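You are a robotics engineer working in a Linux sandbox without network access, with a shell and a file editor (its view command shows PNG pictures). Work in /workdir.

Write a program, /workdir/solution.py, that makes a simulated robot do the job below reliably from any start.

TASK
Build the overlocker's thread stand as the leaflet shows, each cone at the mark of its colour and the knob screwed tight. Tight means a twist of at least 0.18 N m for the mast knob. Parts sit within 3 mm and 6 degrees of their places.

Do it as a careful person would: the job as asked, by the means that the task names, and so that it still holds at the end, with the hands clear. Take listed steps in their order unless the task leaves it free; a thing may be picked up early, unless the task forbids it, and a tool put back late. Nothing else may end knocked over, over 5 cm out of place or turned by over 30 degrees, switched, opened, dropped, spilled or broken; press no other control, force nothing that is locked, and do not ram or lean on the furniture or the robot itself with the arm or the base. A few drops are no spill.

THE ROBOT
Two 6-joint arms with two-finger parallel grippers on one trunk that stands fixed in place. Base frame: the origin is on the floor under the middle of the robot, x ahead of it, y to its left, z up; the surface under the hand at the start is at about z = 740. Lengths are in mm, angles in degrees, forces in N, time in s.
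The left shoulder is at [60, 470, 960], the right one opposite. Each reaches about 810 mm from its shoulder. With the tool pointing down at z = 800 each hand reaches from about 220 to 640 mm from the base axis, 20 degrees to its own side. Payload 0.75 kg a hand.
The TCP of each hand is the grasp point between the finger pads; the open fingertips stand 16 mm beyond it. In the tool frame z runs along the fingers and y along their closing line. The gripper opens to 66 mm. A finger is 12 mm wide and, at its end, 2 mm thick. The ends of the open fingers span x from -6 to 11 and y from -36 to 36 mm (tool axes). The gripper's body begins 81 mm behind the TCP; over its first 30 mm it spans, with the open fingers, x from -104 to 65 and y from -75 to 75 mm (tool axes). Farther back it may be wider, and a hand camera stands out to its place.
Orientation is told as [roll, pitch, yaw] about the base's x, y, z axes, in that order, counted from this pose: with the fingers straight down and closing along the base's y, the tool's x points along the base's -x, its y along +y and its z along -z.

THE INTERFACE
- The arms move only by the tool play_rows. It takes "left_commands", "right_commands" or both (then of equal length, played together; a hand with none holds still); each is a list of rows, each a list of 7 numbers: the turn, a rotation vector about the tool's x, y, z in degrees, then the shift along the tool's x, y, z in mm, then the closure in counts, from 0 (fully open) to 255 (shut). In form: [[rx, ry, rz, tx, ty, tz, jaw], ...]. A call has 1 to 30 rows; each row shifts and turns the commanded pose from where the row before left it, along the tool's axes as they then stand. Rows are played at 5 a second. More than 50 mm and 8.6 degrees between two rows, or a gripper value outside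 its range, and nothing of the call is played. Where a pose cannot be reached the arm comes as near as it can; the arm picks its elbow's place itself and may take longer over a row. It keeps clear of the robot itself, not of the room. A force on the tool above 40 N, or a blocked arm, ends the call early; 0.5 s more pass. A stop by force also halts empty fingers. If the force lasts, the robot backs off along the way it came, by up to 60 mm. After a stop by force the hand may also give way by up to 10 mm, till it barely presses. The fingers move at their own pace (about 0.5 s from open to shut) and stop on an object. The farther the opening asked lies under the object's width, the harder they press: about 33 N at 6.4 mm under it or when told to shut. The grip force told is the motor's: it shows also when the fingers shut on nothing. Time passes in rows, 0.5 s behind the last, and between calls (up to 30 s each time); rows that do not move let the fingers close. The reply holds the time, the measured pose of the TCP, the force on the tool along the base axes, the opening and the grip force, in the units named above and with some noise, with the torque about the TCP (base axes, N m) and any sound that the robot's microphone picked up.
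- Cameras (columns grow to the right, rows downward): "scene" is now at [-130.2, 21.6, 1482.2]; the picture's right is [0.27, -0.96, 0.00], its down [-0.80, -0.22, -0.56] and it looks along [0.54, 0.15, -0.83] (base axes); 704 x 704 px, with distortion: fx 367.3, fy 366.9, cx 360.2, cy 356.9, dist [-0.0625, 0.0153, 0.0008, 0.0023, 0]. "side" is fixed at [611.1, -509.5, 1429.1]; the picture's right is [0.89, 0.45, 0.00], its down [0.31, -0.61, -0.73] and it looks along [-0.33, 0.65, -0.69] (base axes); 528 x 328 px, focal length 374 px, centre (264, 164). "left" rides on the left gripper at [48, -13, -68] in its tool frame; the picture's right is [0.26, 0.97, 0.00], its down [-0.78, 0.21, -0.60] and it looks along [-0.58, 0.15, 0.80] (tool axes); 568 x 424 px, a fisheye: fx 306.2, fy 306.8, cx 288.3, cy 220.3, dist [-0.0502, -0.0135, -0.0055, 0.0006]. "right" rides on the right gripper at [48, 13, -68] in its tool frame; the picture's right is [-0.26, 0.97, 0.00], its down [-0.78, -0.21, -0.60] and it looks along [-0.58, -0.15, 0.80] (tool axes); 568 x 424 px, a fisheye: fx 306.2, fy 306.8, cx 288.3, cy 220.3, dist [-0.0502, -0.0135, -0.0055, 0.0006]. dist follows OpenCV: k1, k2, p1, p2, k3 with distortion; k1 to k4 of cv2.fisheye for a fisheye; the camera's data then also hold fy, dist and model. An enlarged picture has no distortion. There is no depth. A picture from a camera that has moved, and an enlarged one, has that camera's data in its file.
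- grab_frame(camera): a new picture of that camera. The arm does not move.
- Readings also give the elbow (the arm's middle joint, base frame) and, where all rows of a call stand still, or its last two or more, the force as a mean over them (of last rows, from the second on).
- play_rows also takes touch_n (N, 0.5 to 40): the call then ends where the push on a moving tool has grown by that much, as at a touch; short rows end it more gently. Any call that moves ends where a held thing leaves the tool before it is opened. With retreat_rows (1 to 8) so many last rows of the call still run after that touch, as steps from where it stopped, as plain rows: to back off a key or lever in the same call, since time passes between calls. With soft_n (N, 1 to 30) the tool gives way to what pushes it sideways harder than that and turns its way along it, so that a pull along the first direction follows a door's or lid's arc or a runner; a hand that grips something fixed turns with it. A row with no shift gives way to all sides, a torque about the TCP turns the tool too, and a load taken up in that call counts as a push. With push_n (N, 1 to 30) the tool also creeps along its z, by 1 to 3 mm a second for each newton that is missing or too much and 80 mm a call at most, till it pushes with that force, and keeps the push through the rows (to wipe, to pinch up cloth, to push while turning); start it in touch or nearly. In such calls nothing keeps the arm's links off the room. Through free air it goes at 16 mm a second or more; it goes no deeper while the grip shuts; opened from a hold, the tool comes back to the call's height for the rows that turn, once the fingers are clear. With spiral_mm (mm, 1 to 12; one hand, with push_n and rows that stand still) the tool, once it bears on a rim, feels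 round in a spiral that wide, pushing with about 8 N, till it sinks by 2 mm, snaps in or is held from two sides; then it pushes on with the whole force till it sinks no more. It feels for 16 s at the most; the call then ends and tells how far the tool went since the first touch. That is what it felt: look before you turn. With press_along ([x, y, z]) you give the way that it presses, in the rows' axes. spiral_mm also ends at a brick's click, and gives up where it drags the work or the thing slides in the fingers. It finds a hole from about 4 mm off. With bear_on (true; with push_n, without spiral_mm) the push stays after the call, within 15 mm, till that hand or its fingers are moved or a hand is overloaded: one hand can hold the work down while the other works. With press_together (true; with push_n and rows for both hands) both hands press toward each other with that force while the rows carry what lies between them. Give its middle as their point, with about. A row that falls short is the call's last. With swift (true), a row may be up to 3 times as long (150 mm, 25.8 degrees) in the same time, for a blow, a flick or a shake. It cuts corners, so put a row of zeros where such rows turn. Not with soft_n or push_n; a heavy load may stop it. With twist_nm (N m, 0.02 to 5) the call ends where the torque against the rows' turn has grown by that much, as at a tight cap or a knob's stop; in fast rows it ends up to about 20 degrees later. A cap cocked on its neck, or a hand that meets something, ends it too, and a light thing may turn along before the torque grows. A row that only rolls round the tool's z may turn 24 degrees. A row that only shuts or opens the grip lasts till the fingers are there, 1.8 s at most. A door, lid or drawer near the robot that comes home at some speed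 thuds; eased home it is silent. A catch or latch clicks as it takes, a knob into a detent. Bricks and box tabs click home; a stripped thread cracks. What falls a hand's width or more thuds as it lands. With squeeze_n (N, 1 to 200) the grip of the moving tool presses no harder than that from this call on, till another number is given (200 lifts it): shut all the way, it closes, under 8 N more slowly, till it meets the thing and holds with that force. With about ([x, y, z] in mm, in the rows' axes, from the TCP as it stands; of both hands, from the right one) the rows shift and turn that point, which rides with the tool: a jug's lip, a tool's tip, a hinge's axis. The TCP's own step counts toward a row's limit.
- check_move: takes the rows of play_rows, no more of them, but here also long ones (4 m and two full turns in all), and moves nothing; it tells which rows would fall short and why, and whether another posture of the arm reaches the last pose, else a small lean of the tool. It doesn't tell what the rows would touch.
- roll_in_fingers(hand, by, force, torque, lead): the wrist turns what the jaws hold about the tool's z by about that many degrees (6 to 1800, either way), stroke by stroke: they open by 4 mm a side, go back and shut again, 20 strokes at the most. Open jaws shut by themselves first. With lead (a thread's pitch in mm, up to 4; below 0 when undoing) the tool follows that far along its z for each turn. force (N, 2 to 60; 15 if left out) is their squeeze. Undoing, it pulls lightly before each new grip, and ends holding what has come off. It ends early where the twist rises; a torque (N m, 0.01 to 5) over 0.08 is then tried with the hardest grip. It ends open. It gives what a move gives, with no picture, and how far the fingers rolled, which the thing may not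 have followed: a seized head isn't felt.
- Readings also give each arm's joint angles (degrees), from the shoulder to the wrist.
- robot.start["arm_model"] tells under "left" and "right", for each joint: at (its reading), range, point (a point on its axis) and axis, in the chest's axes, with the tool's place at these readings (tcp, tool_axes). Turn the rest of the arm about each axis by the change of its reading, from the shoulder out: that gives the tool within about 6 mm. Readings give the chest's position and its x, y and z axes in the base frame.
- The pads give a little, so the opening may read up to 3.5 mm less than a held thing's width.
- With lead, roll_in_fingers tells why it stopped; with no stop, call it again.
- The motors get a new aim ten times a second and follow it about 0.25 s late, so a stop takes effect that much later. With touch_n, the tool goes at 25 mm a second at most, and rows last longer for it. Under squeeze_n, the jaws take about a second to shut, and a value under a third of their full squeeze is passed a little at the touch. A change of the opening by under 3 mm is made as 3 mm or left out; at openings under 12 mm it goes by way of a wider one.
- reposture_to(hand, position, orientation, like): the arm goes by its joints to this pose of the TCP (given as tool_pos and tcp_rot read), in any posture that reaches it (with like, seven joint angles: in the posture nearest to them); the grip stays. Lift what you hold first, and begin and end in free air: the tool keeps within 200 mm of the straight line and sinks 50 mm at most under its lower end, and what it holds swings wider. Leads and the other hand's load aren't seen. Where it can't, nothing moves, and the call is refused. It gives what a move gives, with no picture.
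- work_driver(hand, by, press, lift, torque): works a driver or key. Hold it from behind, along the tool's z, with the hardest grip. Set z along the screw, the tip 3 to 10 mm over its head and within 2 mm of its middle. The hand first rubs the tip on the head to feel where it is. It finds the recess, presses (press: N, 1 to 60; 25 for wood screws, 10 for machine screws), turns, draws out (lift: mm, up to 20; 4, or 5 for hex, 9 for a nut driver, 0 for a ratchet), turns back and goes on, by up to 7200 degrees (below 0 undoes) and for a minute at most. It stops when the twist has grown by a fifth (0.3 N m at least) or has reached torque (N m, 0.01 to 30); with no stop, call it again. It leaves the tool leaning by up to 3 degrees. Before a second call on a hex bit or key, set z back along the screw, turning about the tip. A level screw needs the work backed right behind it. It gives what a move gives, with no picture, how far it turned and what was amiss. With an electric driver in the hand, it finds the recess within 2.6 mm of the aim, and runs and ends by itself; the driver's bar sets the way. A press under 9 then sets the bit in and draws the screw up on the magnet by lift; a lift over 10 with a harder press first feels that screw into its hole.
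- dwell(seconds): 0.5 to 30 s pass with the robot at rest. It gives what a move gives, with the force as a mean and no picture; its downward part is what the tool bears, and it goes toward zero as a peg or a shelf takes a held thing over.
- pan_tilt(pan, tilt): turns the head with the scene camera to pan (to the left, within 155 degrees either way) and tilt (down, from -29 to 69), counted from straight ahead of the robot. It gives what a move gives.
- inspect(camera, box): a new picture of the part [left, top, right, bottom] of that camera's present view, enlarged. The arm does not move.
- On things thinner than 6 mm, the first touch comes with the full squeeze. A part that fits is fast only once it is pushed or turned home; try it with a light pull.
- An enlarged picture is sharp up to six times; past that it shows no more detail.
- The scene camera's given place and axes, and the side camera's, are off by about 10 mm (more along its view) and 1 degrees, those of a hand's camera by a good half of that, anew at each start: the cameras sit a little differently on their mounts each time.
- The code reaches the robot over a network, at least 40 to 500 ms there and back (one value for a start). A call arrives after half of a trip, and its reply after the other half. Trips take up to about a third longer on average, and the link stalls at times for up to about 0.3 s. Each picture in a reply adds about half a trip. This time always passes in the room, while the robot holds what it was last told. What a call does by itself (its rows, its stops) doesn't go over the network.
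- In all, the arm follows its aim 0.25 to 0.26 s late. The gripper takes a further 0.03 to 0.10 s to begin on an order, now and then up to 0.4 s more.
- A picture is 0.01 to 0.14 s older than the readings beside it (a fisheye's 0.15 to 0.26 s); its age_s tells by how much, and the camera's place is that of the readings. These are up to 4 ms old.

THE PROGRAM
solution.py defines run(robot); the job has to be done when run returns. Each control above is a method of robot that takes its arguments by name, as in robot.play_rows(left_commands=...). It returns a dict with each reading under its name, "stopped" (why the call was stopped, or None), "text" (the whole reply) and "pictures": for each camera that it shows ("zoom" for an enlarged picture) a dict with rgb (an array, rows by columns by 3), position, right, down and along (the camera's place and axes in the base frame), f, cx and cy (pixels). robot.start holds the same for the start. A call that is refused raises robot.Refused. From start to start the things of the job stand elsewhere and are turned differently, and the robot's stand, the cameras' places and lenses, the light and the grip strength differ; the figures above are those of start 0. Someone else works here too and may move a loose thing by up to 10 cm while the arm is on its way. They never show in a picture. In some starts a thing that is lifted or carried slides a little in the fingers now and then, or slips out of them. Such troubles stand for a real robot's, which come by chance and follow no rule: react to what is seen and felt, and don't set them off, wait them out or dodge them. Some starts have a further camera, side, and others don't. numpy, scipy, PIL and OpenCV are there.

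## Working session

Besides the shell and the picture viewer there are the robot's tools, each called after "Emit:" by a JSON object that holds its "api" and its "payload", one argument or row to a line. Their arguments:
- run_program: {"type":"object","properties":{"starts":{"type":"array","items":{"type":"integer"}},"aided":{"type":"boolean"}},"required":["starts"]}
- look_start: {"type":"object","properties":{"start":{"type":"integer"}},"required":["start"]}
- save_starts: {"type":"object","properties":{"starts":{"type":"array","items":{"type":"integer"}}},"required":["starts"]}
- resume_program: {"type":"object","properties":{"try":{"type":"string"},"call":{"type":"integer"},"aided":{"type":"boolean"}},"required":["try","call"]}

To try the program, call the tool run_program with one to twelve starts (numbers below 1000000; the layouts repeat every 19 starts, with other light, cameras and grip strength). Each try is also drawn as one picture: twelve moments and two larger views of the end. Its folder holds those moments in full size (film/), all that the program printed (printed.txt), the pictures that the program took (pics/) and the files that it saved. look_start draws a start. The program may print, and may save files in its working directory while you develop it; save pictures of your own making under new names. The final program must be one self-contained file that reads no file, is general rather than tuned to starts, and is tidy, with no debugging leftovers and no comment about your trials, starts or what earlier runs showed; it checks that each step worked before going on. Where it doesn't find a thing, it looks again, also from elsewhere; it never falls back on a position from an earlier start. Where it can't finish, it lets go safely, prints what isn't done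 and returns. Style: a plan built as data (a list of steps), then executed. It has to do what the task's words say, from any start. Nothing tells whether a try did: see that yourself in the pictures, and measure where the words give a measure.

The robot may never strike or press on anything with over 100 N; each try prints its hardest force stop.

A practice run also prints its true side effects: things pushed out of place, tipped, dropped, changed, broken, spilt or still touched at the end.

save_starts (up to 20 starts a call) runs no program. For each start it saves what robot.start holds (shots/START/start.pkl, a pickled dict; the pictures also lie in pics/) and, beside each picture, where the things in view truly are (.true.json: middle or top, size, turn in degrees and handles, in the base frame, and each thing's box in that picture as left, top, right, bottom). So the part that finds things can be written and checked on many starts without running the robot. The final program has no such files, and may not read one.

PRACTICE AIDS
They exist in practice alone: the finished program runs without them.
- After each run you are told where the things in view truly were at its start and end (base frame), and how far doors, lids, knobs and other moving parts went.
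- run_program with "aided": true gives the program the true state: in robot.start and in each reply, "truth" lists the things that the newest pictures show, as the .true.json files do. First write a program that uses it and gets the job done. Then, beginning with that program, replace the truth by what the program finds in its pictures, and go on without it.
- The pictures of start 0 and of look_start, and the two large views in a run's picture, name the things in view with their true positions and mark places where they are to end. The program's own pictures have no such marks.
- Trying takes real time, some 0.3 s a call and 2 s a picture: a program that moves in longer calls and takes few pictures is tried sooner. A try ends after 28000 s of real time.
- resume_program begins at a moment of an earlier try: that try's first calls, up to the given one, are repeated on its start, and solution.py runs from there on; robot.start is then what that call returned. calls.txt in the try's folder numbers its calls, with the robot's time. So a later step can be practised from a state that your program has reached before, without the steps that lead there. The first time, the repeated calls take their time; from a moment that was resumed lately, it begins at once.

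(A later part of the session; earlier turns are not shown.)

```bash
cd /workdir; cat src/i_handling.py
```

```text
# ---------------------------------------------------------------- handling the parts

BACK = 70.0
FINGERTIPS = np.array([3.5, 0, 12])


@dataclass
class Hold:
    """A way for a hand to be on a part: the tool's pose in the part's frame."""

    cost: float
    grip: np.ndarray = None


def opening_for(kind, grip, taking):
    return min(OPEN, kind.width(inv(grip)) + (18 if taking else 10))


def best_hold(scene, arm, part, T, grip, rise, taking=False):
    """The best turn of a grip about the axis of a part at T, from where it is to go up by rise."""
    gripper, things = gripper_balls(opening_for(part.kind, grip, taking)), scene.things(part)
    steps = [shift(-back * Z) for back in (0, 12, 24, 45, BACK)[:5 if taking else 3]]
    options = []
    for turn in part.kind.turns:
        turned_grip = pose(rot(turn * Z)) @ grip
        tool = T @ turned_grip
        if tool[2, 2] < 0.05 and abs(tool[2, 1]) < 0.45:
            poses = [tool @ step for step in steps] + [shift(share * rise * Z) @ tool for share in (0.2, 0.5, 1)]
            qs = [arm.ik(poses[k]) for k in (0, len(steps) - 1, -1)]
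            if all(q is not None for q in qs) and np.ptp(qs, axis=0).max() < 60:
                jinx = sum(8 * np.exp(-(size(gap(tool, other)) / 25) ** 2) for other in part.failed if taking)
                options.append((max(strain(arm, q) for q in qs) + 3 * abs(tool[2, 1]) + jinx, turned_grip, poses))
    best = Hold(np.inf)
    floor = -10 if part.holder else min(0, room(as_balls(at(T, part.shape.hull)), scene.ground())) + 0.2
    for cost, turned_grip, poses in sorted(options, key=lambda option: option[0]):
        if cost + 14 / FAR >= best.cost:
            break
        balls = np.array([np.c_[at(each, gripper[:, :3]), gripper[:, 3]] for each in poses])
        free = room(balls, things).min()
        if free > 2 and cost + 14 / free < best.cost and room(balls[0], scene.ground()) > floor:
            best = Hold(cost + 14 / free, turned_grip)
    return best


def carry_plan(scene, arms, part, T, goal, rise, spare=()):
    """The cost, the arm and the grip by which a part at T best gets to the goal in one go; or None."""
    plans = []
    for arm, (rank, grip) in product(arms, enumerate([*part.kind.grips, *spare])):
        cost = 0.15 * rank
        if not plans or cost < min(plans, key=lambda plan: plan[0])[0]:
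            take = best_hold(scene, arm, part, T, grip, 35, True)
            if take.grip is not None:
                cost += take.cost + best_hold(scene, arm, part, goal, grip, rise).cost
                if cost < np.inf:
                    plans.append((cost, arm, take.grip))
    return min(plans, key=lambda plan: plan[0], default=None)


def free_spots(scene, part, near):
    """Places on the bare board or table with room for a part, the handiest first."""
    radius = part.shape.half.max()
    spots = at(scene.stand, grid(np.arange(-195, 150, 15), span(520, 15), (0,)))
    spots[:, 2] = ground_level(scene, spots)
    rims = spots[:, None] + (radius + 2) * ring(12)
    spots = spots[(np.ptp(ground_level(scene, rims), axis=1) == 0) & on_table(scene, spots)
                  & (spots[:, 2] < scene.stand[2, 3] - 5)]
    column = np.c_[np.outer((5, 25, 60, 90), Z), np.full(4, radius)]
    free = room(as_balls(spots)[:, None] + column, scene.things(part))
    return spots[free > 12][np.argsort(near(spots[free > 12]) + 300 / free[free > 12])]


class Handler:
    """Takes parts up, carries them, and puts them down or into their places."""

    def __init__(self, cell):
        self.cell, self.scene, self.arms = cell, cell.scene, cell.arms

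    def plan(self, part, goal, rise):
        """The arm and the grip for the next leg, and its end if that is not the goal; empty if none will do."""
        direct = carry_plan(self.scene, self.arms, part, part.T, goal, rise)
        best = (*direct, None) if direct else (np.inf,)
        if best[0] > 9:
            for via in self.stopovers(part, goal):
                first = carry_plan(self.scene, self.arms, part, part.T, via, 35, part.kind.spare)
                cost = max(first[0], self.onward_cost(part, via, goal, rise)) + 3 if first else np.inf
                if cost < best[0]:
                    best = (cost, *first[1:], via)
                    if cost < 11:
                        break
        return best[1:]

    def onward_cost(self, part, T, goal, rise):
        """The cost of getting a part from T to the goal, or else of standing it upright where it lies."""
        direct = carry_plan(self.scene, self.arms, part, T, goal, rise)
        if direct or T[2, 2] > 0.7 or part.kind is MASTS:
            return direct[0] if direct else np.inf
        upright = laid(self.scene, part.shape, np.eye(3), at(T, part.shape.middle))
        righting = carry_plan(self.scene, self.arms, part, T, upright, 35, part.kind.spare)
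        return righting[0] + 4 if righting else np.inf

    def stopovers(self, part, goal):
        """Poses in which a part may be put down on its way, to be taken anew."""
        giver, taker = [min(self.arms, key=lambda arm: size(point - arm.shoulder)) for point in (part.middle, goal[:3, 3])]

        def near(spots):
            reaches = [np.linalg.norm((spots - arm.shoulder)[:, :2], axis=1) for arm in (giver, taker)]
            return np.maximum(np.max(reaches, axis=0), 420) + 0.1 * np.linalg.norm(spots - part.middle, axis=1)

        chosen = []
        for spot in free_spots(self.scene, part, near):
            if all(size(spot - other) > 35 for other in chosen) and len(chosen) < 10:
                inward = rot((heading(taker.shoulder - spot) + both(50, 100)[len(chosen) % 5]) * Z)
                chosen.append(spot)
                for lean in part.kind.leans[:1 + (angle(part.T[:3, 2], Z) > 45)]:
                    yield laid(self.scene, part.shape, inward @ rot(lean * Y), spot)

    def pick(self, arm, part, grip):
        """Takes a part up; False if it turns out to lie otherwise than planned."""
        cell, kind = self.cell, part.kind
        planned = part.T @ grip
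        failed, part.failed = part.failed, (*part.failed, planned)
        cell.move(arm, arm.ik(planned @ shift(-BACK * Z), strict=False), OPEN)
        arm.rest()
        cell.observe(arm, part)
        tool = part.T @ grip
        change, opening = gap(planned, tool), opening_for(kind, grip, True)
        balls = np.array([arm.balls(arm.ik(tool @ shift(-back * Z), strict=False), gripper_balls(opening))
                          for back in (0, 15, 35)])
        blocked = room(balls, self.scene.things(part)).min() < -1
        if not part.sure or blocked or size(change[:3]) > 7 or size(change[3:]) > 6:
            part.failed = failed
            return False
        arm.rest(opening)
        self.carry(arm, tool @ shift(-14 * Z), 20)
        arm.settle(tool @ shift(-10 * Z), 1.5, 2, slack=2)
        self.carry(arm, tool, 5)
        if arm.settle(tool, 1.5, 2) > 4:
            raise Setback(f"the fingers did not get round the {kind.name}")
        self.take(arm, part, kind.squeeze)
        return True

    def take(self, arm, part, squeeze):
        """Shuts the fingers on a part, which centres it between them."""
        arm.rest(0, 5, squeeze_n=squeeze)
        kind, held = part.kind, inv(arm.T) @ part.T
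        if not 0.58 * kind.width(held) < arm.width < kind.width(held) + 4:
            part.sure = 0
            raise Setback(f"the fingers missed the {kind.name}")
        between_fingers = at(held, at(inv(held), FINGERTIPS)[2] * Z)
        if isinstance(part.shape, Prism):
            face = held[:3, np.abs(held[1, :3]).argmax()]
            held = turned(held, swing(face, np.sign(face[1]) * Y), between_fingers)
        part.holder, part.held, arm.load = arm, shift(-between_fingers[1] * Y) @ held, part

    def carry(self, arm, tool, step, free=True):
        """Moves the tool straight; only a move through free air tells of the joints' friction."""
        if arm.slide(tool, step, learn=free):
            raise Setback(f"the {arm.side} arm was stopped")

    def holds(self, arm):
        """Whether the arm still has its load; if not, the part counts as lost."""
        part = arm.load
        if part and arm.width < 0.45 * part.kind.width(part.held):
            self.let_go(arm)
            part.sure = 0
        return arm.load is not None

    def let_go(self, arm):
        part = arm.load
        part.T, part.holder, arm.load = arm.T @ part.held, None, None

    def measure(self, arm):
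        """Measures how the part sits in the hand, and improves the calibration on the stand."""
        cell, part = self.cell, arm.load
        view = cell.picture(arm)
        cell.mask(arm, view, part)
        tool, shape = arm.T, part.kind.outline_in_hand(part.held, arm.width)
        pivot, expected = tool @ shift(FINGERTIPS), tool @ part.held
        seen = fit([view], shape, expected, (0.7, 0.7, 0.7, 1.5, 0.7, 1.5), 10, pivot, 0.7)
        sightings = [(merit(seen) + 0.06, seen)]
        for turn, slid in [(0, 2)] + [(turn, 11) for turn in both(10, 20, 32)]:
            guess = turned(expected, rot(turn * tool[:3, 1]), pivot[:3, 3])
            shifts = grid(span(slid, 1), (0,), span(slid, 1)) @ tool[:3, :3].T
            guess = best_shift(view, shape, guess, shifts, 2.5).T
            seen = fit([view], shape, guess, (2, 6, 2, 3, 1, 3), 12, pivot, 0.7)
            sightings.append((merit(seen) - 0.005 * size(gap(inv(pivot) @ expected, inv(pivot) @ seen.T)), seen))
            if max(belief for belief, _ in sightings) > 0.66:
                break
        belief, seen = max(sightings, key=lambda sighting: sighting[0])
        if belief < 0.4 or not self.holds(arm):
            raise Setback(f"the {part.kind.name} does not show in the hand")
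        part.held = inv(tool) @ seen.T
        cell.sight_stand(arm, view)
        return view

    def lined_up(self, arm, goal):
        """The tool's pose that has the part at the goal, with the least turn."""
        part = arm.load
        now = arm.T @ part.held
        R = swing(now[:3, 2], goal[:3, 2]) @ now[:3, :3]
        if isinstance(part.shape, Prism):
            period = 360 / len(part.kind.turns)
            R = rot(-wrap(heading(goal[:3, :3].T @ R[:, 0]), period) * goal[:3, 2]) @ R
        return pose(R, goal[:3, 3]) @ inv(part.held)

    def hover(self, arm, place, rise):
        """Carries the part to rise over its place, and measures it there."""
        part = arm.load
        for _ in range(3):
            held = part.held
            hold = best_hold(self.scene, arm, part, place(), inv(held), rise)
            if hold.grip is None:
                raise Setback(f"the {part.kind.name} sits badly in the hand")
            self.cell.move(arm, arm.ik(shift(rise * Z) @ place() @ hold.grip))
            arm.rest()
            self.measure(arm)
            if size(gap(held, part.held)[:3]) < 6:
                return

    def set_down(self, arm, T):
        """Puts the part down on the table in this pose."""
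        local = inv(self.scene.stand) @ T
        self.hover(arm, lambda: self.scene.stand @ local, 35)
        self.seat(arm, self.lined_up(arm, self.scene.stand @ local))
        self.release(arm)

    def put_away(self, arm):
        """Puts the part back where it lay, or on a free spot, if need be turned as the hand can manage."""
        part = arm.load
        now = arm.T @ part.held
        spots = [part.T, *self.stopovers(part, now)]
        spots += [laid(self.scene, part.shape, R, at(T, part.shape.middle))
                  for R in (now[:3, :3], tool_turn(0) @ part.held[:3, :3]) for T in spots]
        for T in spots:
            if best_hold(self.scene, arm, part, T, inv(part.held), 35).grip is not None:
                with suppress(Setback):
                    return self.set_down(arm, T)
                if not self.holds(arm):
                    return
        raise Setback(f"there is no place to put the {part.kind.name} down")

    def seat(self, arm, tool):
        """Lowers the load, the last of the way slowly, until it or the hand comes to the ground."""
        free = room(arm.balls(arm.ik(tool, strict=False), gripper_balls(arm.width)), self.scene.ground())
        tool = shift(-min(free, 1.5) * Z) @ tool
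        if arm.T[2, 3] > tool[2, 3] + 13:
            self.carry(arm, shift(9.5 * Z) @ tool, 12)
        arm.slide(tool, 4, learn=False)

    def release(self, arm):
        part = arm.load
        arm.rest(opening_for(part.kind, inv(part.held), False), 2)
        self.let_go(arm)
        self.withdraw(arm)

    def lower_until_touch(self, arm):
        path = arm.straight(shift((self.scene.stand[2, 3] + TABLE_TOP - arm.T[2, 3]) * Z) @ arm.T, 4)
        if path:
            arm.follow(path, learn=False, touch_n=8)

    def back_off(self, arm):
        """Opens an empty hand and draws it back, if it is close to anything."""
        balls = arm.balls(arm.joints, gripper_balls(arm.width))
        if room(balls, self.scene.things() + self.scene.ground()) < 20:
            arm.rest(max(arm.opening, min(OPEN, arm.width + 12)), 2)
            self.withdraw(arm)

    def withdraw(self, arm):
        tool = arm.T
        for back, step in ((20, 8), (BACK, 25), (45, 25)):
            if arm.ik(tool @ shift(-back * Z)) is not None and gap(tool, arm.T)[5] > 10 - back:
                arm.slide(tool @ shift(-back * Z), step, learn=False)

    def mate(self, arm, place, depth, test):
        """Lowers the part test mm into its place, which is depth deep, trying anew where it catches."""
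        part = arm.load
        self.hover(arm, place, depth + 14)
        first = part.held
        for offset in [np.zeros(3)] * 2 + list(1.3 * ring(6)[[0, 3, 1, 4, 2, 5]]) + list(2.4 * ring(6)):
            tool = shift(offset) @ self.lined_up(arm, place())
            self.carry(arm, shift((depth + 7) * Z) @ tool, 6)
            self.carry(arm, shift((depth + 4) * Z) @ tool, 6)
            if arm.settle(shift((depth + 3) * Z) @ tool, 0.8, 3, part.held[:3, 3], slack=3) > 4:
                raise Setback(f"the {arm.side} arm is held up")
            self.carry(arm, shift((depth - test) * Z) @ tool, 3, free=False)
            self.measure(arm)
            axis, foot = (inv(place()) @ arm.T @ part.held)[:3, 2:].T
            if foot[2] < depth - test + 3 and size(foot[:2]) < 5 and angle(axis, Z) < 12:
                return
            self.carry(arm, shift((depth + 12 - foot[2]) * Z) @ arm.T, 8, free=False)
            if size(gap(first, part.held)[:3]) > 12:
                raise Setback(f"the {part.kind.name} has turned in the hand")
            arm.rest()
            self.measure(arm)
        raise Setback(f"the {part.kind.name} does not go in")
```

```bash
cd /workdir; cat src/h_cell.py src/g_parts.py
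```

```text
# ---------------------------------------------------------------- looking and moving

OVERHEAD = 905.0
SAG = np.array([0.3, 0.3, 0.3, 1.2, 1.2, 1.2])
SIDES = {"left": 1, "right": -1}
SURVEY = ((-140, 0), (-110, -290), (30, -330), (-90, 260), (30, 300), (-70, 460), (150, 430),
          (-170, -180), (-60, -470), (40, 0), (150, -400), (-190, 380))


class Cell:
    """The robot at the table: it moves its arms clear of things and keeps the scene up to date."""

    def __init__(self, robot):
        self.robot = robot
        self.arms = [Arm(robot, side) for side in SIDES]
        self.whites = {}
        self.scene = self.calibration = None

    def park(self, arm):
        place = arm.shoulder + [270, -20 * SIDES[arm.side], 110]
        goal = arm.ik(pose(tool_turn(0), place))
        if np.abs(goal - arm.joints).max() > 3:
            self.travel(arm, goal)

    def travel(self, arm, goal, opening=None):
        if arm.lost:
            arm.find_aim()
        stops = route(self.scene, arm, goal) if self.scene else [goal]
        path = [q for a, b in zip([arm.joints] + stops, stops) for q in arm.sweep(a, b)]
        if arm.follow(path, opening, learn=False):
            raise Setback(f"the {arm.side} arm was stopped on its way")

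    def move(self, arm, goal, opening=None):
        """Takes an arm to a posture, with the other one out of its way."""
        self.park(self.arms[arm is self.arms[0]])
        self.travel(arm, goal, opening)

    def picture(self, arm, box=None):
        """A picture from a hand's camera, or an enlarged part of it, in its true place."""
        if box is None:
            picture = self.robot.grab_frame(camera=arm.side)["pictures"][arm.side]
        else:
            picture = self.robot.inspect(camera=arm.side, box=box)["pictures"]["zoom"]
        view = View(picture, arm.correction)
        if box is None:
            arm.q = arm.ik(view.told @ inv(arm.told_mount), strict=False)
        return view

    def mask(self, arm, view, but=None):
        """Notes in a view what the fingers, the platform and the other parts hide."""
        view.uncover()
        for side in (1, -1):
            view.cover(at(arm.T, finger_points(arm.width, side)), 0, int(view.f[0] / 80))
        if but is not None and but.holder:
            return
        if arm.load:
            view.cover(at(arm.T @ arm.load.held, arm.load.shape.hull), 0, 8)
        edge = PLATFORM.middle + PLATFORM.half * [1, 0, 1]
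        for y in span(560, 80):
            view.cover(edge + grid((-150, -50, 0), (y - 40, y, y + 40), (-30, 0)), size(edge + y * Y - view.eye) - 40)
        for part in self.scene.known(but):
            if part.sure:
                view.cover(at(part.T, part.shape.hull))

    def stand_shape(self, eye):
        return stand_outline(eye, self.scene.colours)

    def find_stand(self):
        """Looks for the stand with the head, turning it until the stand shows."""
        found = find_stand(View(self.robot.start["pictures"]["scene"]))
        for pan in (20, 0, 40, -20):
            if found:
                break
            for arm in self.arms:
                self.park(arm)
            self.robot.pan_tilt(pan=pan, tilt=52)
            found = find_stand(View(self.robot.grab_frame(camera="scene")["pictures"]["scene"]))
        if not found:
            raise Setback("the stand is not in sight")
        self.calibration = Calibration(self.arms, found[0])
        self.scene = Scene(self.calibration.stand, found[1])

    def sight_fingers(self, arm):
        """Measures where a hand's camera sits, from the fingers in its picture."""
        view = self.picture(arm)
        view.T = arm.mount

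        def shape(_):
            return finger_outline(arm.width)

        rough = best_shift(view, shape, np.eye(4), grid(span(13.5, 1.5), span(12, 1.5), span(18, 2)))
        seen = fit([view], shape, rough.T, (0.6, 0.6, 0.6, 4, 4, 4), 5, view.T)
        if seen.good(0.7, 30):
            self.calibration.add(arm, None, inv(seen.T) @ view.T, seen.information)
        return seen.good(0.7, 30)

    def sight_stand(self, arm, view, doubt=1.0):
        """Improves the calibration from the stand in a hand's picture, and sets the scene as it shows there."""
        self.scene.move_to(self.calibration.stand)
        self.mask(arm, view)
        T = self.scene.stand
        if doubt > 10:
            found = find_stand(view)
            T = found[0] if found else best_shift(view, self.stand_shape, T, grid(*[span(40, 2)] * 2, (0,)), 3).T
        spread = min(doubt, 8) * np.array([0.25, 0.25, 0.35, 1, 1, 1])
        seen = fit([view], self.stand_shape, T, 3 * spread, 3 + 1.4 * min(doubt, 8), view.T)
        if not (seen.good(0.6, 70) or doubt <= 1 and seen.good(0.78)):
            return False
        camera = inv(seen.T) @ view.T
        self.calibration.add(arm, arm.q, camera, seen.information)
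        view.T = arm.correction @ view.told
        rest = gap(inv(self.calibration.stand) @ view.T, camera)
        rest = np.linalg.solve(seen.information + np.diag(1 / SAG ** 2), seen.information @ rest)
        self.scene.move_to(view.T @ nudge(-rest) @ inv(view.T) @ self.calibration.stand)
        if self.whites.get(arm) is None:
            self.whites[arm] = white_of(view, self.scene.stand)
        return True

    def calibrate(self, arm, count):
        """Looks at the fingers and the stand from several postures, until the arm is calibrated."""
        tried, fingers, sightings = [], 0, 0
        while (sightings < count or fingers < 2) and len(tried) < count + 5:
            target = at(self.scene.stand, (-20, 0 if arm.side == "left" else -80, 0))
            goal = vantage(self.scene, arm, target, 290 if arm.side == "left" else 380, tried, OVERHEAD)
            if goal is None:
                break
            tried.append(goal)
            self.move(arm, goal, (44, OPEN)[fingers > 0])
            arm.rest()
            if fingers < 2:
                fingers += self.sight_fingers(arm)
            sightings += self.sight_stand(arm, self.picture(arm), (40, 6, 3)[min(sightings, 2)])
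        if sightings < 2 or not fingers:
            raise Setback(f"the {arm.side} hand's camera could not be calibrated")

    def prepare(self, kinds):
        """Finds the stand and calibrates both arms on it; the parts of these kinds are then to be found."""
        for attempts_left in (2, 1, 0):
            try:
                self.find_stand()
                for arm, count in zip(self.arms, (6, 3)):
                    self.calibrate(arm, count)
                self.scene.parts = [Part(kind) for kind in kinds]
                return
            except Setback:
                if not attempts_left:
                    raise

    def observe(self, arm, target=None):
        """Takes a picture and brings the places of the loose parts up to date with it."""
        scene, view = self.scene, self.picture(arm)
        self.sight_stand(arm, view)
        for part in scene.known():
            if not part.placed and size(part.middle - view.eye) < SIGHT:
                self.follow_part(arm, view, part, part is target)
        for kind in dict.fromkeys(part.kind for part in scene.parts):
            missing = [part for part in scene.parts if part.kind is kind and not part.sure]
            if missing:
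                self.mask(arm, view)
                for _, seen in zip(missing, search(scene, view, self.whites[arm], kind)):
                    middle = at(seen.T, kind.shape.middle)
                    part = min((part for part in missing if not part.sure),
                               key=lambda part: np.inf if part.T is None else size(middle - part.middle))
                    part.T, part.sure = seen.T, 1
        return view

    def follow_part(self, arm, view, part, aimed):
        """Fits a known part anew if enough of it is in sight, and notes if it has gone."""
        self.mask(arm, view, part)
        best = 0
        for loose in (False, True):
            seen = fit_resting(self.scene, view, part.kind, part.T, 5 + 3 * loose, loose)
            if not whole(view, part.kind, seen, 0.35 if aimed else 0.75):
                return
            if part.kind is MASTS:
                other = fit_resting(self.scene, view, MASTS, turned(seen.T, rot(180 * Z), part.middle), 5, loose)
                seen = other if other.good(seen.score + 0.08, 0.8 * seen.count) else seen
            alike = part.sure > 1 and seen.good(0.8) or looks_like(view, self.whites[arm], part.kind, seen.T)
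            if seen.good(0.62 if aimed else 0.78) and alike:
                part.T, part.sure = seen.T, part.sure + 1
                return
            best = max(best, seen.score)
        if aimed or part.sure < 2 or best < 0.5:
            part.sure = 0

    def look_at(self, target, distance, tried):
        """Brings a hand's camera over a point, turned unlike the postures tried; None if none can."""
        for arm in sorted(self.arms, key=lambda arm: size(target - arm.shoulder) - 60 * SIDES[arm.side]):
            goal = vantage(self.scene, arm, target, distance, tried, OVERHEAD)
            if goal is not None:
                tried.append(goal)
                self.move(arm, goal, OPEN)
                arm.rest()
                return arm
        tried.append(self.arms[0].joints)
        return None

    def survey(self):
        """Looks at the parts that are in doubt, and all over the table, until each has been seen twice."""
        parts, visits = self.scene.parts, defaultdict(list)
        spots = [(spot, at(self.scene.stand, (*spot, BOARD_TOP)), 0.5) for spot in SURVEY]
        for _ in range(45):
            if all(part.sure > 1 for part in parts):
                return
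            wanted = [(part, part.middle, part.sure) for part in self.scene.known() if part.sure < 2]
            wanted += [] if all(part.sure for part in parts) else spots
            key, target, _ = min(wanted, key=lambda want: want[2] + 2 * len(visits[want[0]]))
            arm = self.look_at(target, max(210, 290 - 35 * len(visits[key])), visits[key])
            if arm:
                self.observe(arm)
            for part in parts:
                if part.sure == 1 and len(visits[part]) > 2:
                    part.T, part.sure, visits[part] = None, 0, []
        raise Setback("not found: " + ", ".join(part.kind.name for part in parts if part.sure < 2))


# ---------------------------------------------------------------- the parts

def grip(height, depth, tilt, offset=3.5):
    """The tool's pose on a part: its fingertips depth beyond the point at this height on the axis."""
    R = tool_turn(0, tilt)
    return pose(R, height * Z - R @ [offset, 0, 16 - depth])


def grips(holds, tilts, offset=3.5):
    return [grip(height, depth, tilt, offset) for (height, depth), tilt in product(holds, tilts)]


def both(*tilts):
    return [0] + [sign * tilt for tilt in tilts for sign in (1, -1)]


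@dataclass(eq=False)
class Kind:
    """What a part looks like and how it is handled. The spare grips do for carrying it, not for fitting it."""

    name: str
    shape: object
    paint: np.ndarray
    leans: tuple
    grips: list
    spare: list
    turns: tuple
    squeeze: float
    colour: str = None

    def width(self, held):
        """How wide the part is between the fingertips."""
        if isinstance(self.shape, Prism):
            return 2 * self.shape.half[0]
        return 2 * self.shape.radius_at(np.clip(at(inv(held), 12 * Z)[2], 2, self.shape.height - 2))

    def outline_in_hand(self, held, opening):
        """The outline as the fingers leave it: foam is squashed to their opening."""
        give = max(0, 1 - (opening + 2.2) / self.width(held)) if self.shape is PAD else 0
        squash = np.eye(9)
        squash[:6, :6] -= give * np.kron(np.eye(2), np.outer(held[1, :3], held[1, :3]))
        return lambda eye: self.shape.outline(eye) @ squash


SIGHT = 450.0
ALL_ROUND = tuple(range(0, 360, 15))
PAD_GRIPS = [grip(1.6 + 0.03 * abs(tilt), 0, tilt, 3.5 + 3 * np.sign(tilt))
             for tilt in (-20, -30, -10, 0, -40, 10, -50, 20, 30, 40, 50)]
PADS = Kind("foam pad", PAD, DARK, (0,), PAD_GRIPS[:6], PAD_GRIPS[6:], ALL_ROUND, 12)
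INSERTS = Kind("centring insert", INSERT, BRIGHT, (0, 96, 180),
               grips([(19, 7)], both(10, 20, 30, 45, 60)), grips([(19, 7)], both(90, 120, 135)[1:]), ALL_ROUND, 20)
CONES = {colour: Kind(colour + " cone", cone_shape(tint), tint, (0, 96.5),
                      grips([(66, 7)], both(12, 25)) + grips([(54, 8)], both(40, 55, 70, 85)[1:]),
                      grips([(54, 8)], both(100, 115, 130)[1:]), ALL_ROUND, 30, colour)
         for colour, tint in TINTS.items()}
MASTS = Kind("mast", MAST, ANY, (90,), grips([(148, 4), (128, 4)], (-60, -50, -70, -80, -90)), [],
             (0, 90, 180, 270), 200)
BARS = Kind("guide bar", BAR, DARK, (0,), [pose(rot(90 * Z)) @ each for each in grips([(6, 4)], both(12, 24, 36))], [],
            (0, 180), 200)
KNOBS = Kind("knob", KNOB, TINTS["red"], (0, 90, 180), grips([(12, 8)], (0,), 0),
             grips([(12, 5)], both(15, 30, 45, 60, 90, 135)[1:]), ALL_ROUND, 200, "red")


@dataclass(eq=False)
class Part:
    """A part at the pose T, which sure pictures in a row have borne out, or held by an arm.

    failed lists the poses of the tool in which an attempt to take it up came to nothing.
    """

    kind: Kind
    T: np.ndarray = None
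    sure: int = 0
    placed: bool = False
    holder: Arm = None
    held: np.ndarray = None
    failed: tuple = ()

    @property
    def shape(self):
        return self.kind.shape

    @property
    def middle(self):
        return at(self.T, self.shape.middle)


def ground_level(scene, points, supports=GROUND):
    """The height of the table, the board, the base or a rest under each point."""
    local = at(inv(scene.stand), points)[..., None, :2]
    centres, halves = supports.boxes[:, 0], supports.boxes[:, 1]
    over = (np.abs(local - centres[:, :2]) < halves[:, :2]).all(-1)
    return scene.stand[2, 3] + np.where(over, (centres + halves)[:, 2], TABLE_TOP).max(-1)


def laid(scene, shape, R, middle):
    """The pose of a part, turned by R, that rests on the ground under this middle."""
    T = pose(R, middle - R @ shape.middle)
    points = at(T, shape.hull)
    return shift((ground_level(scene, points) - points[:, 2]).max() * Z) @ T


def straddles(scene, shape, T):
    """Whether a part lies over an edge of the ground."""
    return np.ptp(ground_level(scene, at(T, shape.hull))) > 0


def on_table(scene, points):
    x, y, _ = np.moveaxis(at(inv(scene.stand), points), -1, 0)
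    return (x > -280) & (x < np.where(np.abs(y) < 235, 135, 330)) & (np.abs(y) < 590)


def looks_like(view, white, kind, T):
    """Whether the picture has the part's colour where the part would be."""
    points = at(T, kind.shape.hull)
    points = points.mean(0) + 0.8 * (points - points.mean(0))
    inside = view.silhouette(points) & (view.depth > size(points.mean(0) - view.eye) - kind.shape.height / 2)
    around = view.silhouette(at(T, kind.shape.hull), 9) & ~view.silhouette(at(T, kind.shape.hull), 3)
    if inside.sum() < 30 or not around.any():
        return False
    hue, chroma = hue_and_chroma(view.rgb[inside] / white)
    if kind.colour:
        return np.mean((np.abs(wrap(hue - HUES[kind.colour])) < 24) & (chroma > 0.15)) > 0.25
    grey = np.median(view.rgb[inside].mean(1))
    if kind.paint is DARK:
        return np.median(chroma) < 0.3 and grey < 0.8 * np.percentile(view.rgb[around].mean(1), 70)
    return np.median(chroma) < 0.3 and grey > 0.35 * np.percentile(view.rgb[::4, ::4], 90)


def fit_resting(scene, view, kind, T, doubt, loose=False):
    """Fits a part that rests near the pose T, at most doubt off it."""
    middle = at(T, kind.shape.middle)
    lean, rise = (12, 4) if loose or straddles(scene, kind.shape, T) else (1.5, 1.5)
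    noise = max(0.8 if isinstance(kind.shape, Prism) else 0.5, 0.25 * view.scale(middle))
    seen = fit([view], kind.shape.outline, T, (lean, lean, 10, doubt, doubt, rise),
               max(3.5, doubt * view.scale(middle)), shift(middle), noise)
    if kind is MASTS and abs(seen.T[2, 2]) < 0.5:
        seen.T = seen.T @ pose(rot(wrap(heading(seen.T[2]), 90) * Z))
    return seen


def overhead(scene, view, height, step):
    """The table from above at a height over the board, the places of its cells, and which of them count."""
    corner = scene.stand[:2, 3] - [290, 600]
    picture, places = top_view(view, scene.stand[2, 3] + BOARD_TOP + height, corner,
                               (int(630 / step), int(1200 / step)), step)
    near = np.linalg.norm(places - view.eye, axis=-1) < SIGHT
    return picture, places, view.shows(places) & on_table(scene, places) & near


def blob_guesses(scene, view, kind):
    """For each spot that stands out in a round part's colour, the ways in which the part may rest there."""
    shape = kind.shape
    picture, places, valid = overhead(scene, view, min(0.8 * shape.height, 35), 3.0)
    stain, weight = np.log(picture + 8) @ kind.paint.astype(np.float32), valid.astype(np.float32)
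    narrow, wide = [cv2.GaussianBlur(stain * weight, (0, 0), blur) / (cv2.GaussianBlur(weight, (0, 0), blur) + 1e-3)
                    for blur in (shape.radius / 7, shape.radius / 2)]
    response = (narrow - wide) * cv2.erode(weight, np.ones((5, 5)))
    peaks = (response > (0.07 if kind.colour else 0.04)) & (response == cv2.dilate(response, np.ones((11, 11))))
    for place in places[peaks][np.argsort(-response[peaks])][:4 if kind.colour else 14]:
        guesses = []
        for lean in kind.leans:
            height = shape.radius if lean % 180 else 0.75 * shape.height
            middle = view.on_level(view.project(place), ground_level(scene, place) + height)[0]
            turns = [rot(yaw * Z) @ rot(lean * Y) for yaw in (ALL_ROUND if lean % 180 else (0,))]
            if not lean and straddles(scene, shape, shift(middle)):
                turns += [rot(16 * scene.stand[:3, :3] @ level(yaw)) for yaw in (0, 90, 180, 270)]
            reach, step = (12 + shape.height / 3.5, 3) if not lean % 180 else (6 + shape.height / 8, 3)
            guesses += [(laid(scene, shape, R, middle), grid(*[span(reach, step)] * 2, (0,))) for R in turns]
        yield guesses


def line_guesses(scene, view, kind):
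    """For each pair of rests and each long straight edge, the ways in which a long part may lie there."""
    lying, flips = (rot(90 * Y), (0, 180)) if kind.leans[0] else (rot(90 * Z), (0,))
    for x, y in product(np.unique(RESTS.boxes[:, 0, 0]), span(12, 6)):
        turns = [rot((90 + flip) * Z) @ lying for flip in flips]
        yield [(scene.stand @ pose(R, (x, y, RESTS.height + 6) - R @ kind.shape.middle),
                grid(span(6, 1.5), span(2, 2), (0,))) for R in turns]
    picture, places, valid = overhead(scene, view, 18, 1.0)
    grey = np.clip(picture.mean(2) * 150 / np.median(view.rgb), 0, 255).astype(np.uint8)
    found = cv2.createLineSegmentDetector(quant=1.0).detect(grey)[0]
    ends = [] if found is None else np.clip(found.reshape(-1, 2, 2), 0, np.subtract(grey.shape[::-1], 1))
    lines = [(b - a, (a + b).astype(int) // 2) for a, b in ends if 30 < size(b - a) < 290]
    lines = [(way, cell) for way, cell in lines if valid[cell[1], cell[0]]]
    for way, cell in sorted(lines, key=lambda found: -size(found[0]))[:24]:
        reach = kind.shape.half.max() - size(way) / 2 + 12
        turns = [rot((heading(way[::-1]) + flip) * Z) for flip in flips]
        yield [(shift(rise * Z) @ laid(scene, kind.shape, R @ lying, places[cell[1], cell[0]]),
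                grid(span(max(reach, 12), 3), span(16, 2), (0,)) @ R.T) for R in turns for rise in (0, 10)]


def supported(scene, shape, T):
    """Whether a part in this pose touches the ground or the rests, without sinking into them."""
    points = at(T, shape.hull)
    under = np.maximum(ground_level(scene, points), ground_level(scene, points, RESTS))
    return abs((points[:, 2] - under).min()) < 5


def merit(seen):
    """How far a sighting is to be believed; a part with a short outline or on its side less so."""
    return seen.score + 0.03 * seen.T[2, 2] - 2 / max(seen.count, 1)


def vacant(scene, shape, T):
    """Whether a part in this pose would keep out of the things that are known."""
    points = at(T, shape.middle + 0.9 * (shape.skin - shape.middle))
    things = scene.fixtures() + [(part.shape, part.T) for part in scene.known() if part.sure]
    return room(as_balls(points), things) > -2.5


def search(scene, view, white, kind):
    """The parts of a kind that a view shows and that are not yet known, best first."""
    found = []
    for guesses in (blob_guesses if isinstance(kind.shape, Lathe) else line_guesses)(scene, view, kind):
        rough = sorted((best_shift(view, kind.shape.outline, T, shifts) for T, shifts in guesses), key=merit)
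        rough = [guess for guess in rough if guess.score > 0.2 and supported(scene, kind.shape, guess.T)]
        found += [fit_resting(scene, view, kind, guess.T, 4) for guess in rough[-3:]]
    for seen in sorted(found, key=merit, reverse=True):
        if (convincing(scene, kind, seen) and whole(view, kind, seen) and vacant(scene, kind.shape, seen.T)
                and looks_like(view, white, kind, seen.T)):
            yield seen


def convincing(scene, kind, seen):
    """Whether a fit is good enough for a new find; shadows and the edges of the ground look much like the mast."""
    if kind is not MASTS:
        return merit(seen) > 0.8
    stations = at(seen.T, np.outer((40, 100, 160), Z))[:, None] + 16 * ring(8)
    return merit(seen) > 0.88 and not np.ptp(ground_level(scene, stations), axis=1).all()


def whole(view, kind, seen, share=0.7):
    """Whether most of the part's outline is in sight."""
    return seen.count >= share * len(kind.shape.outline(at(inv(seen.T), view.eye)))
```

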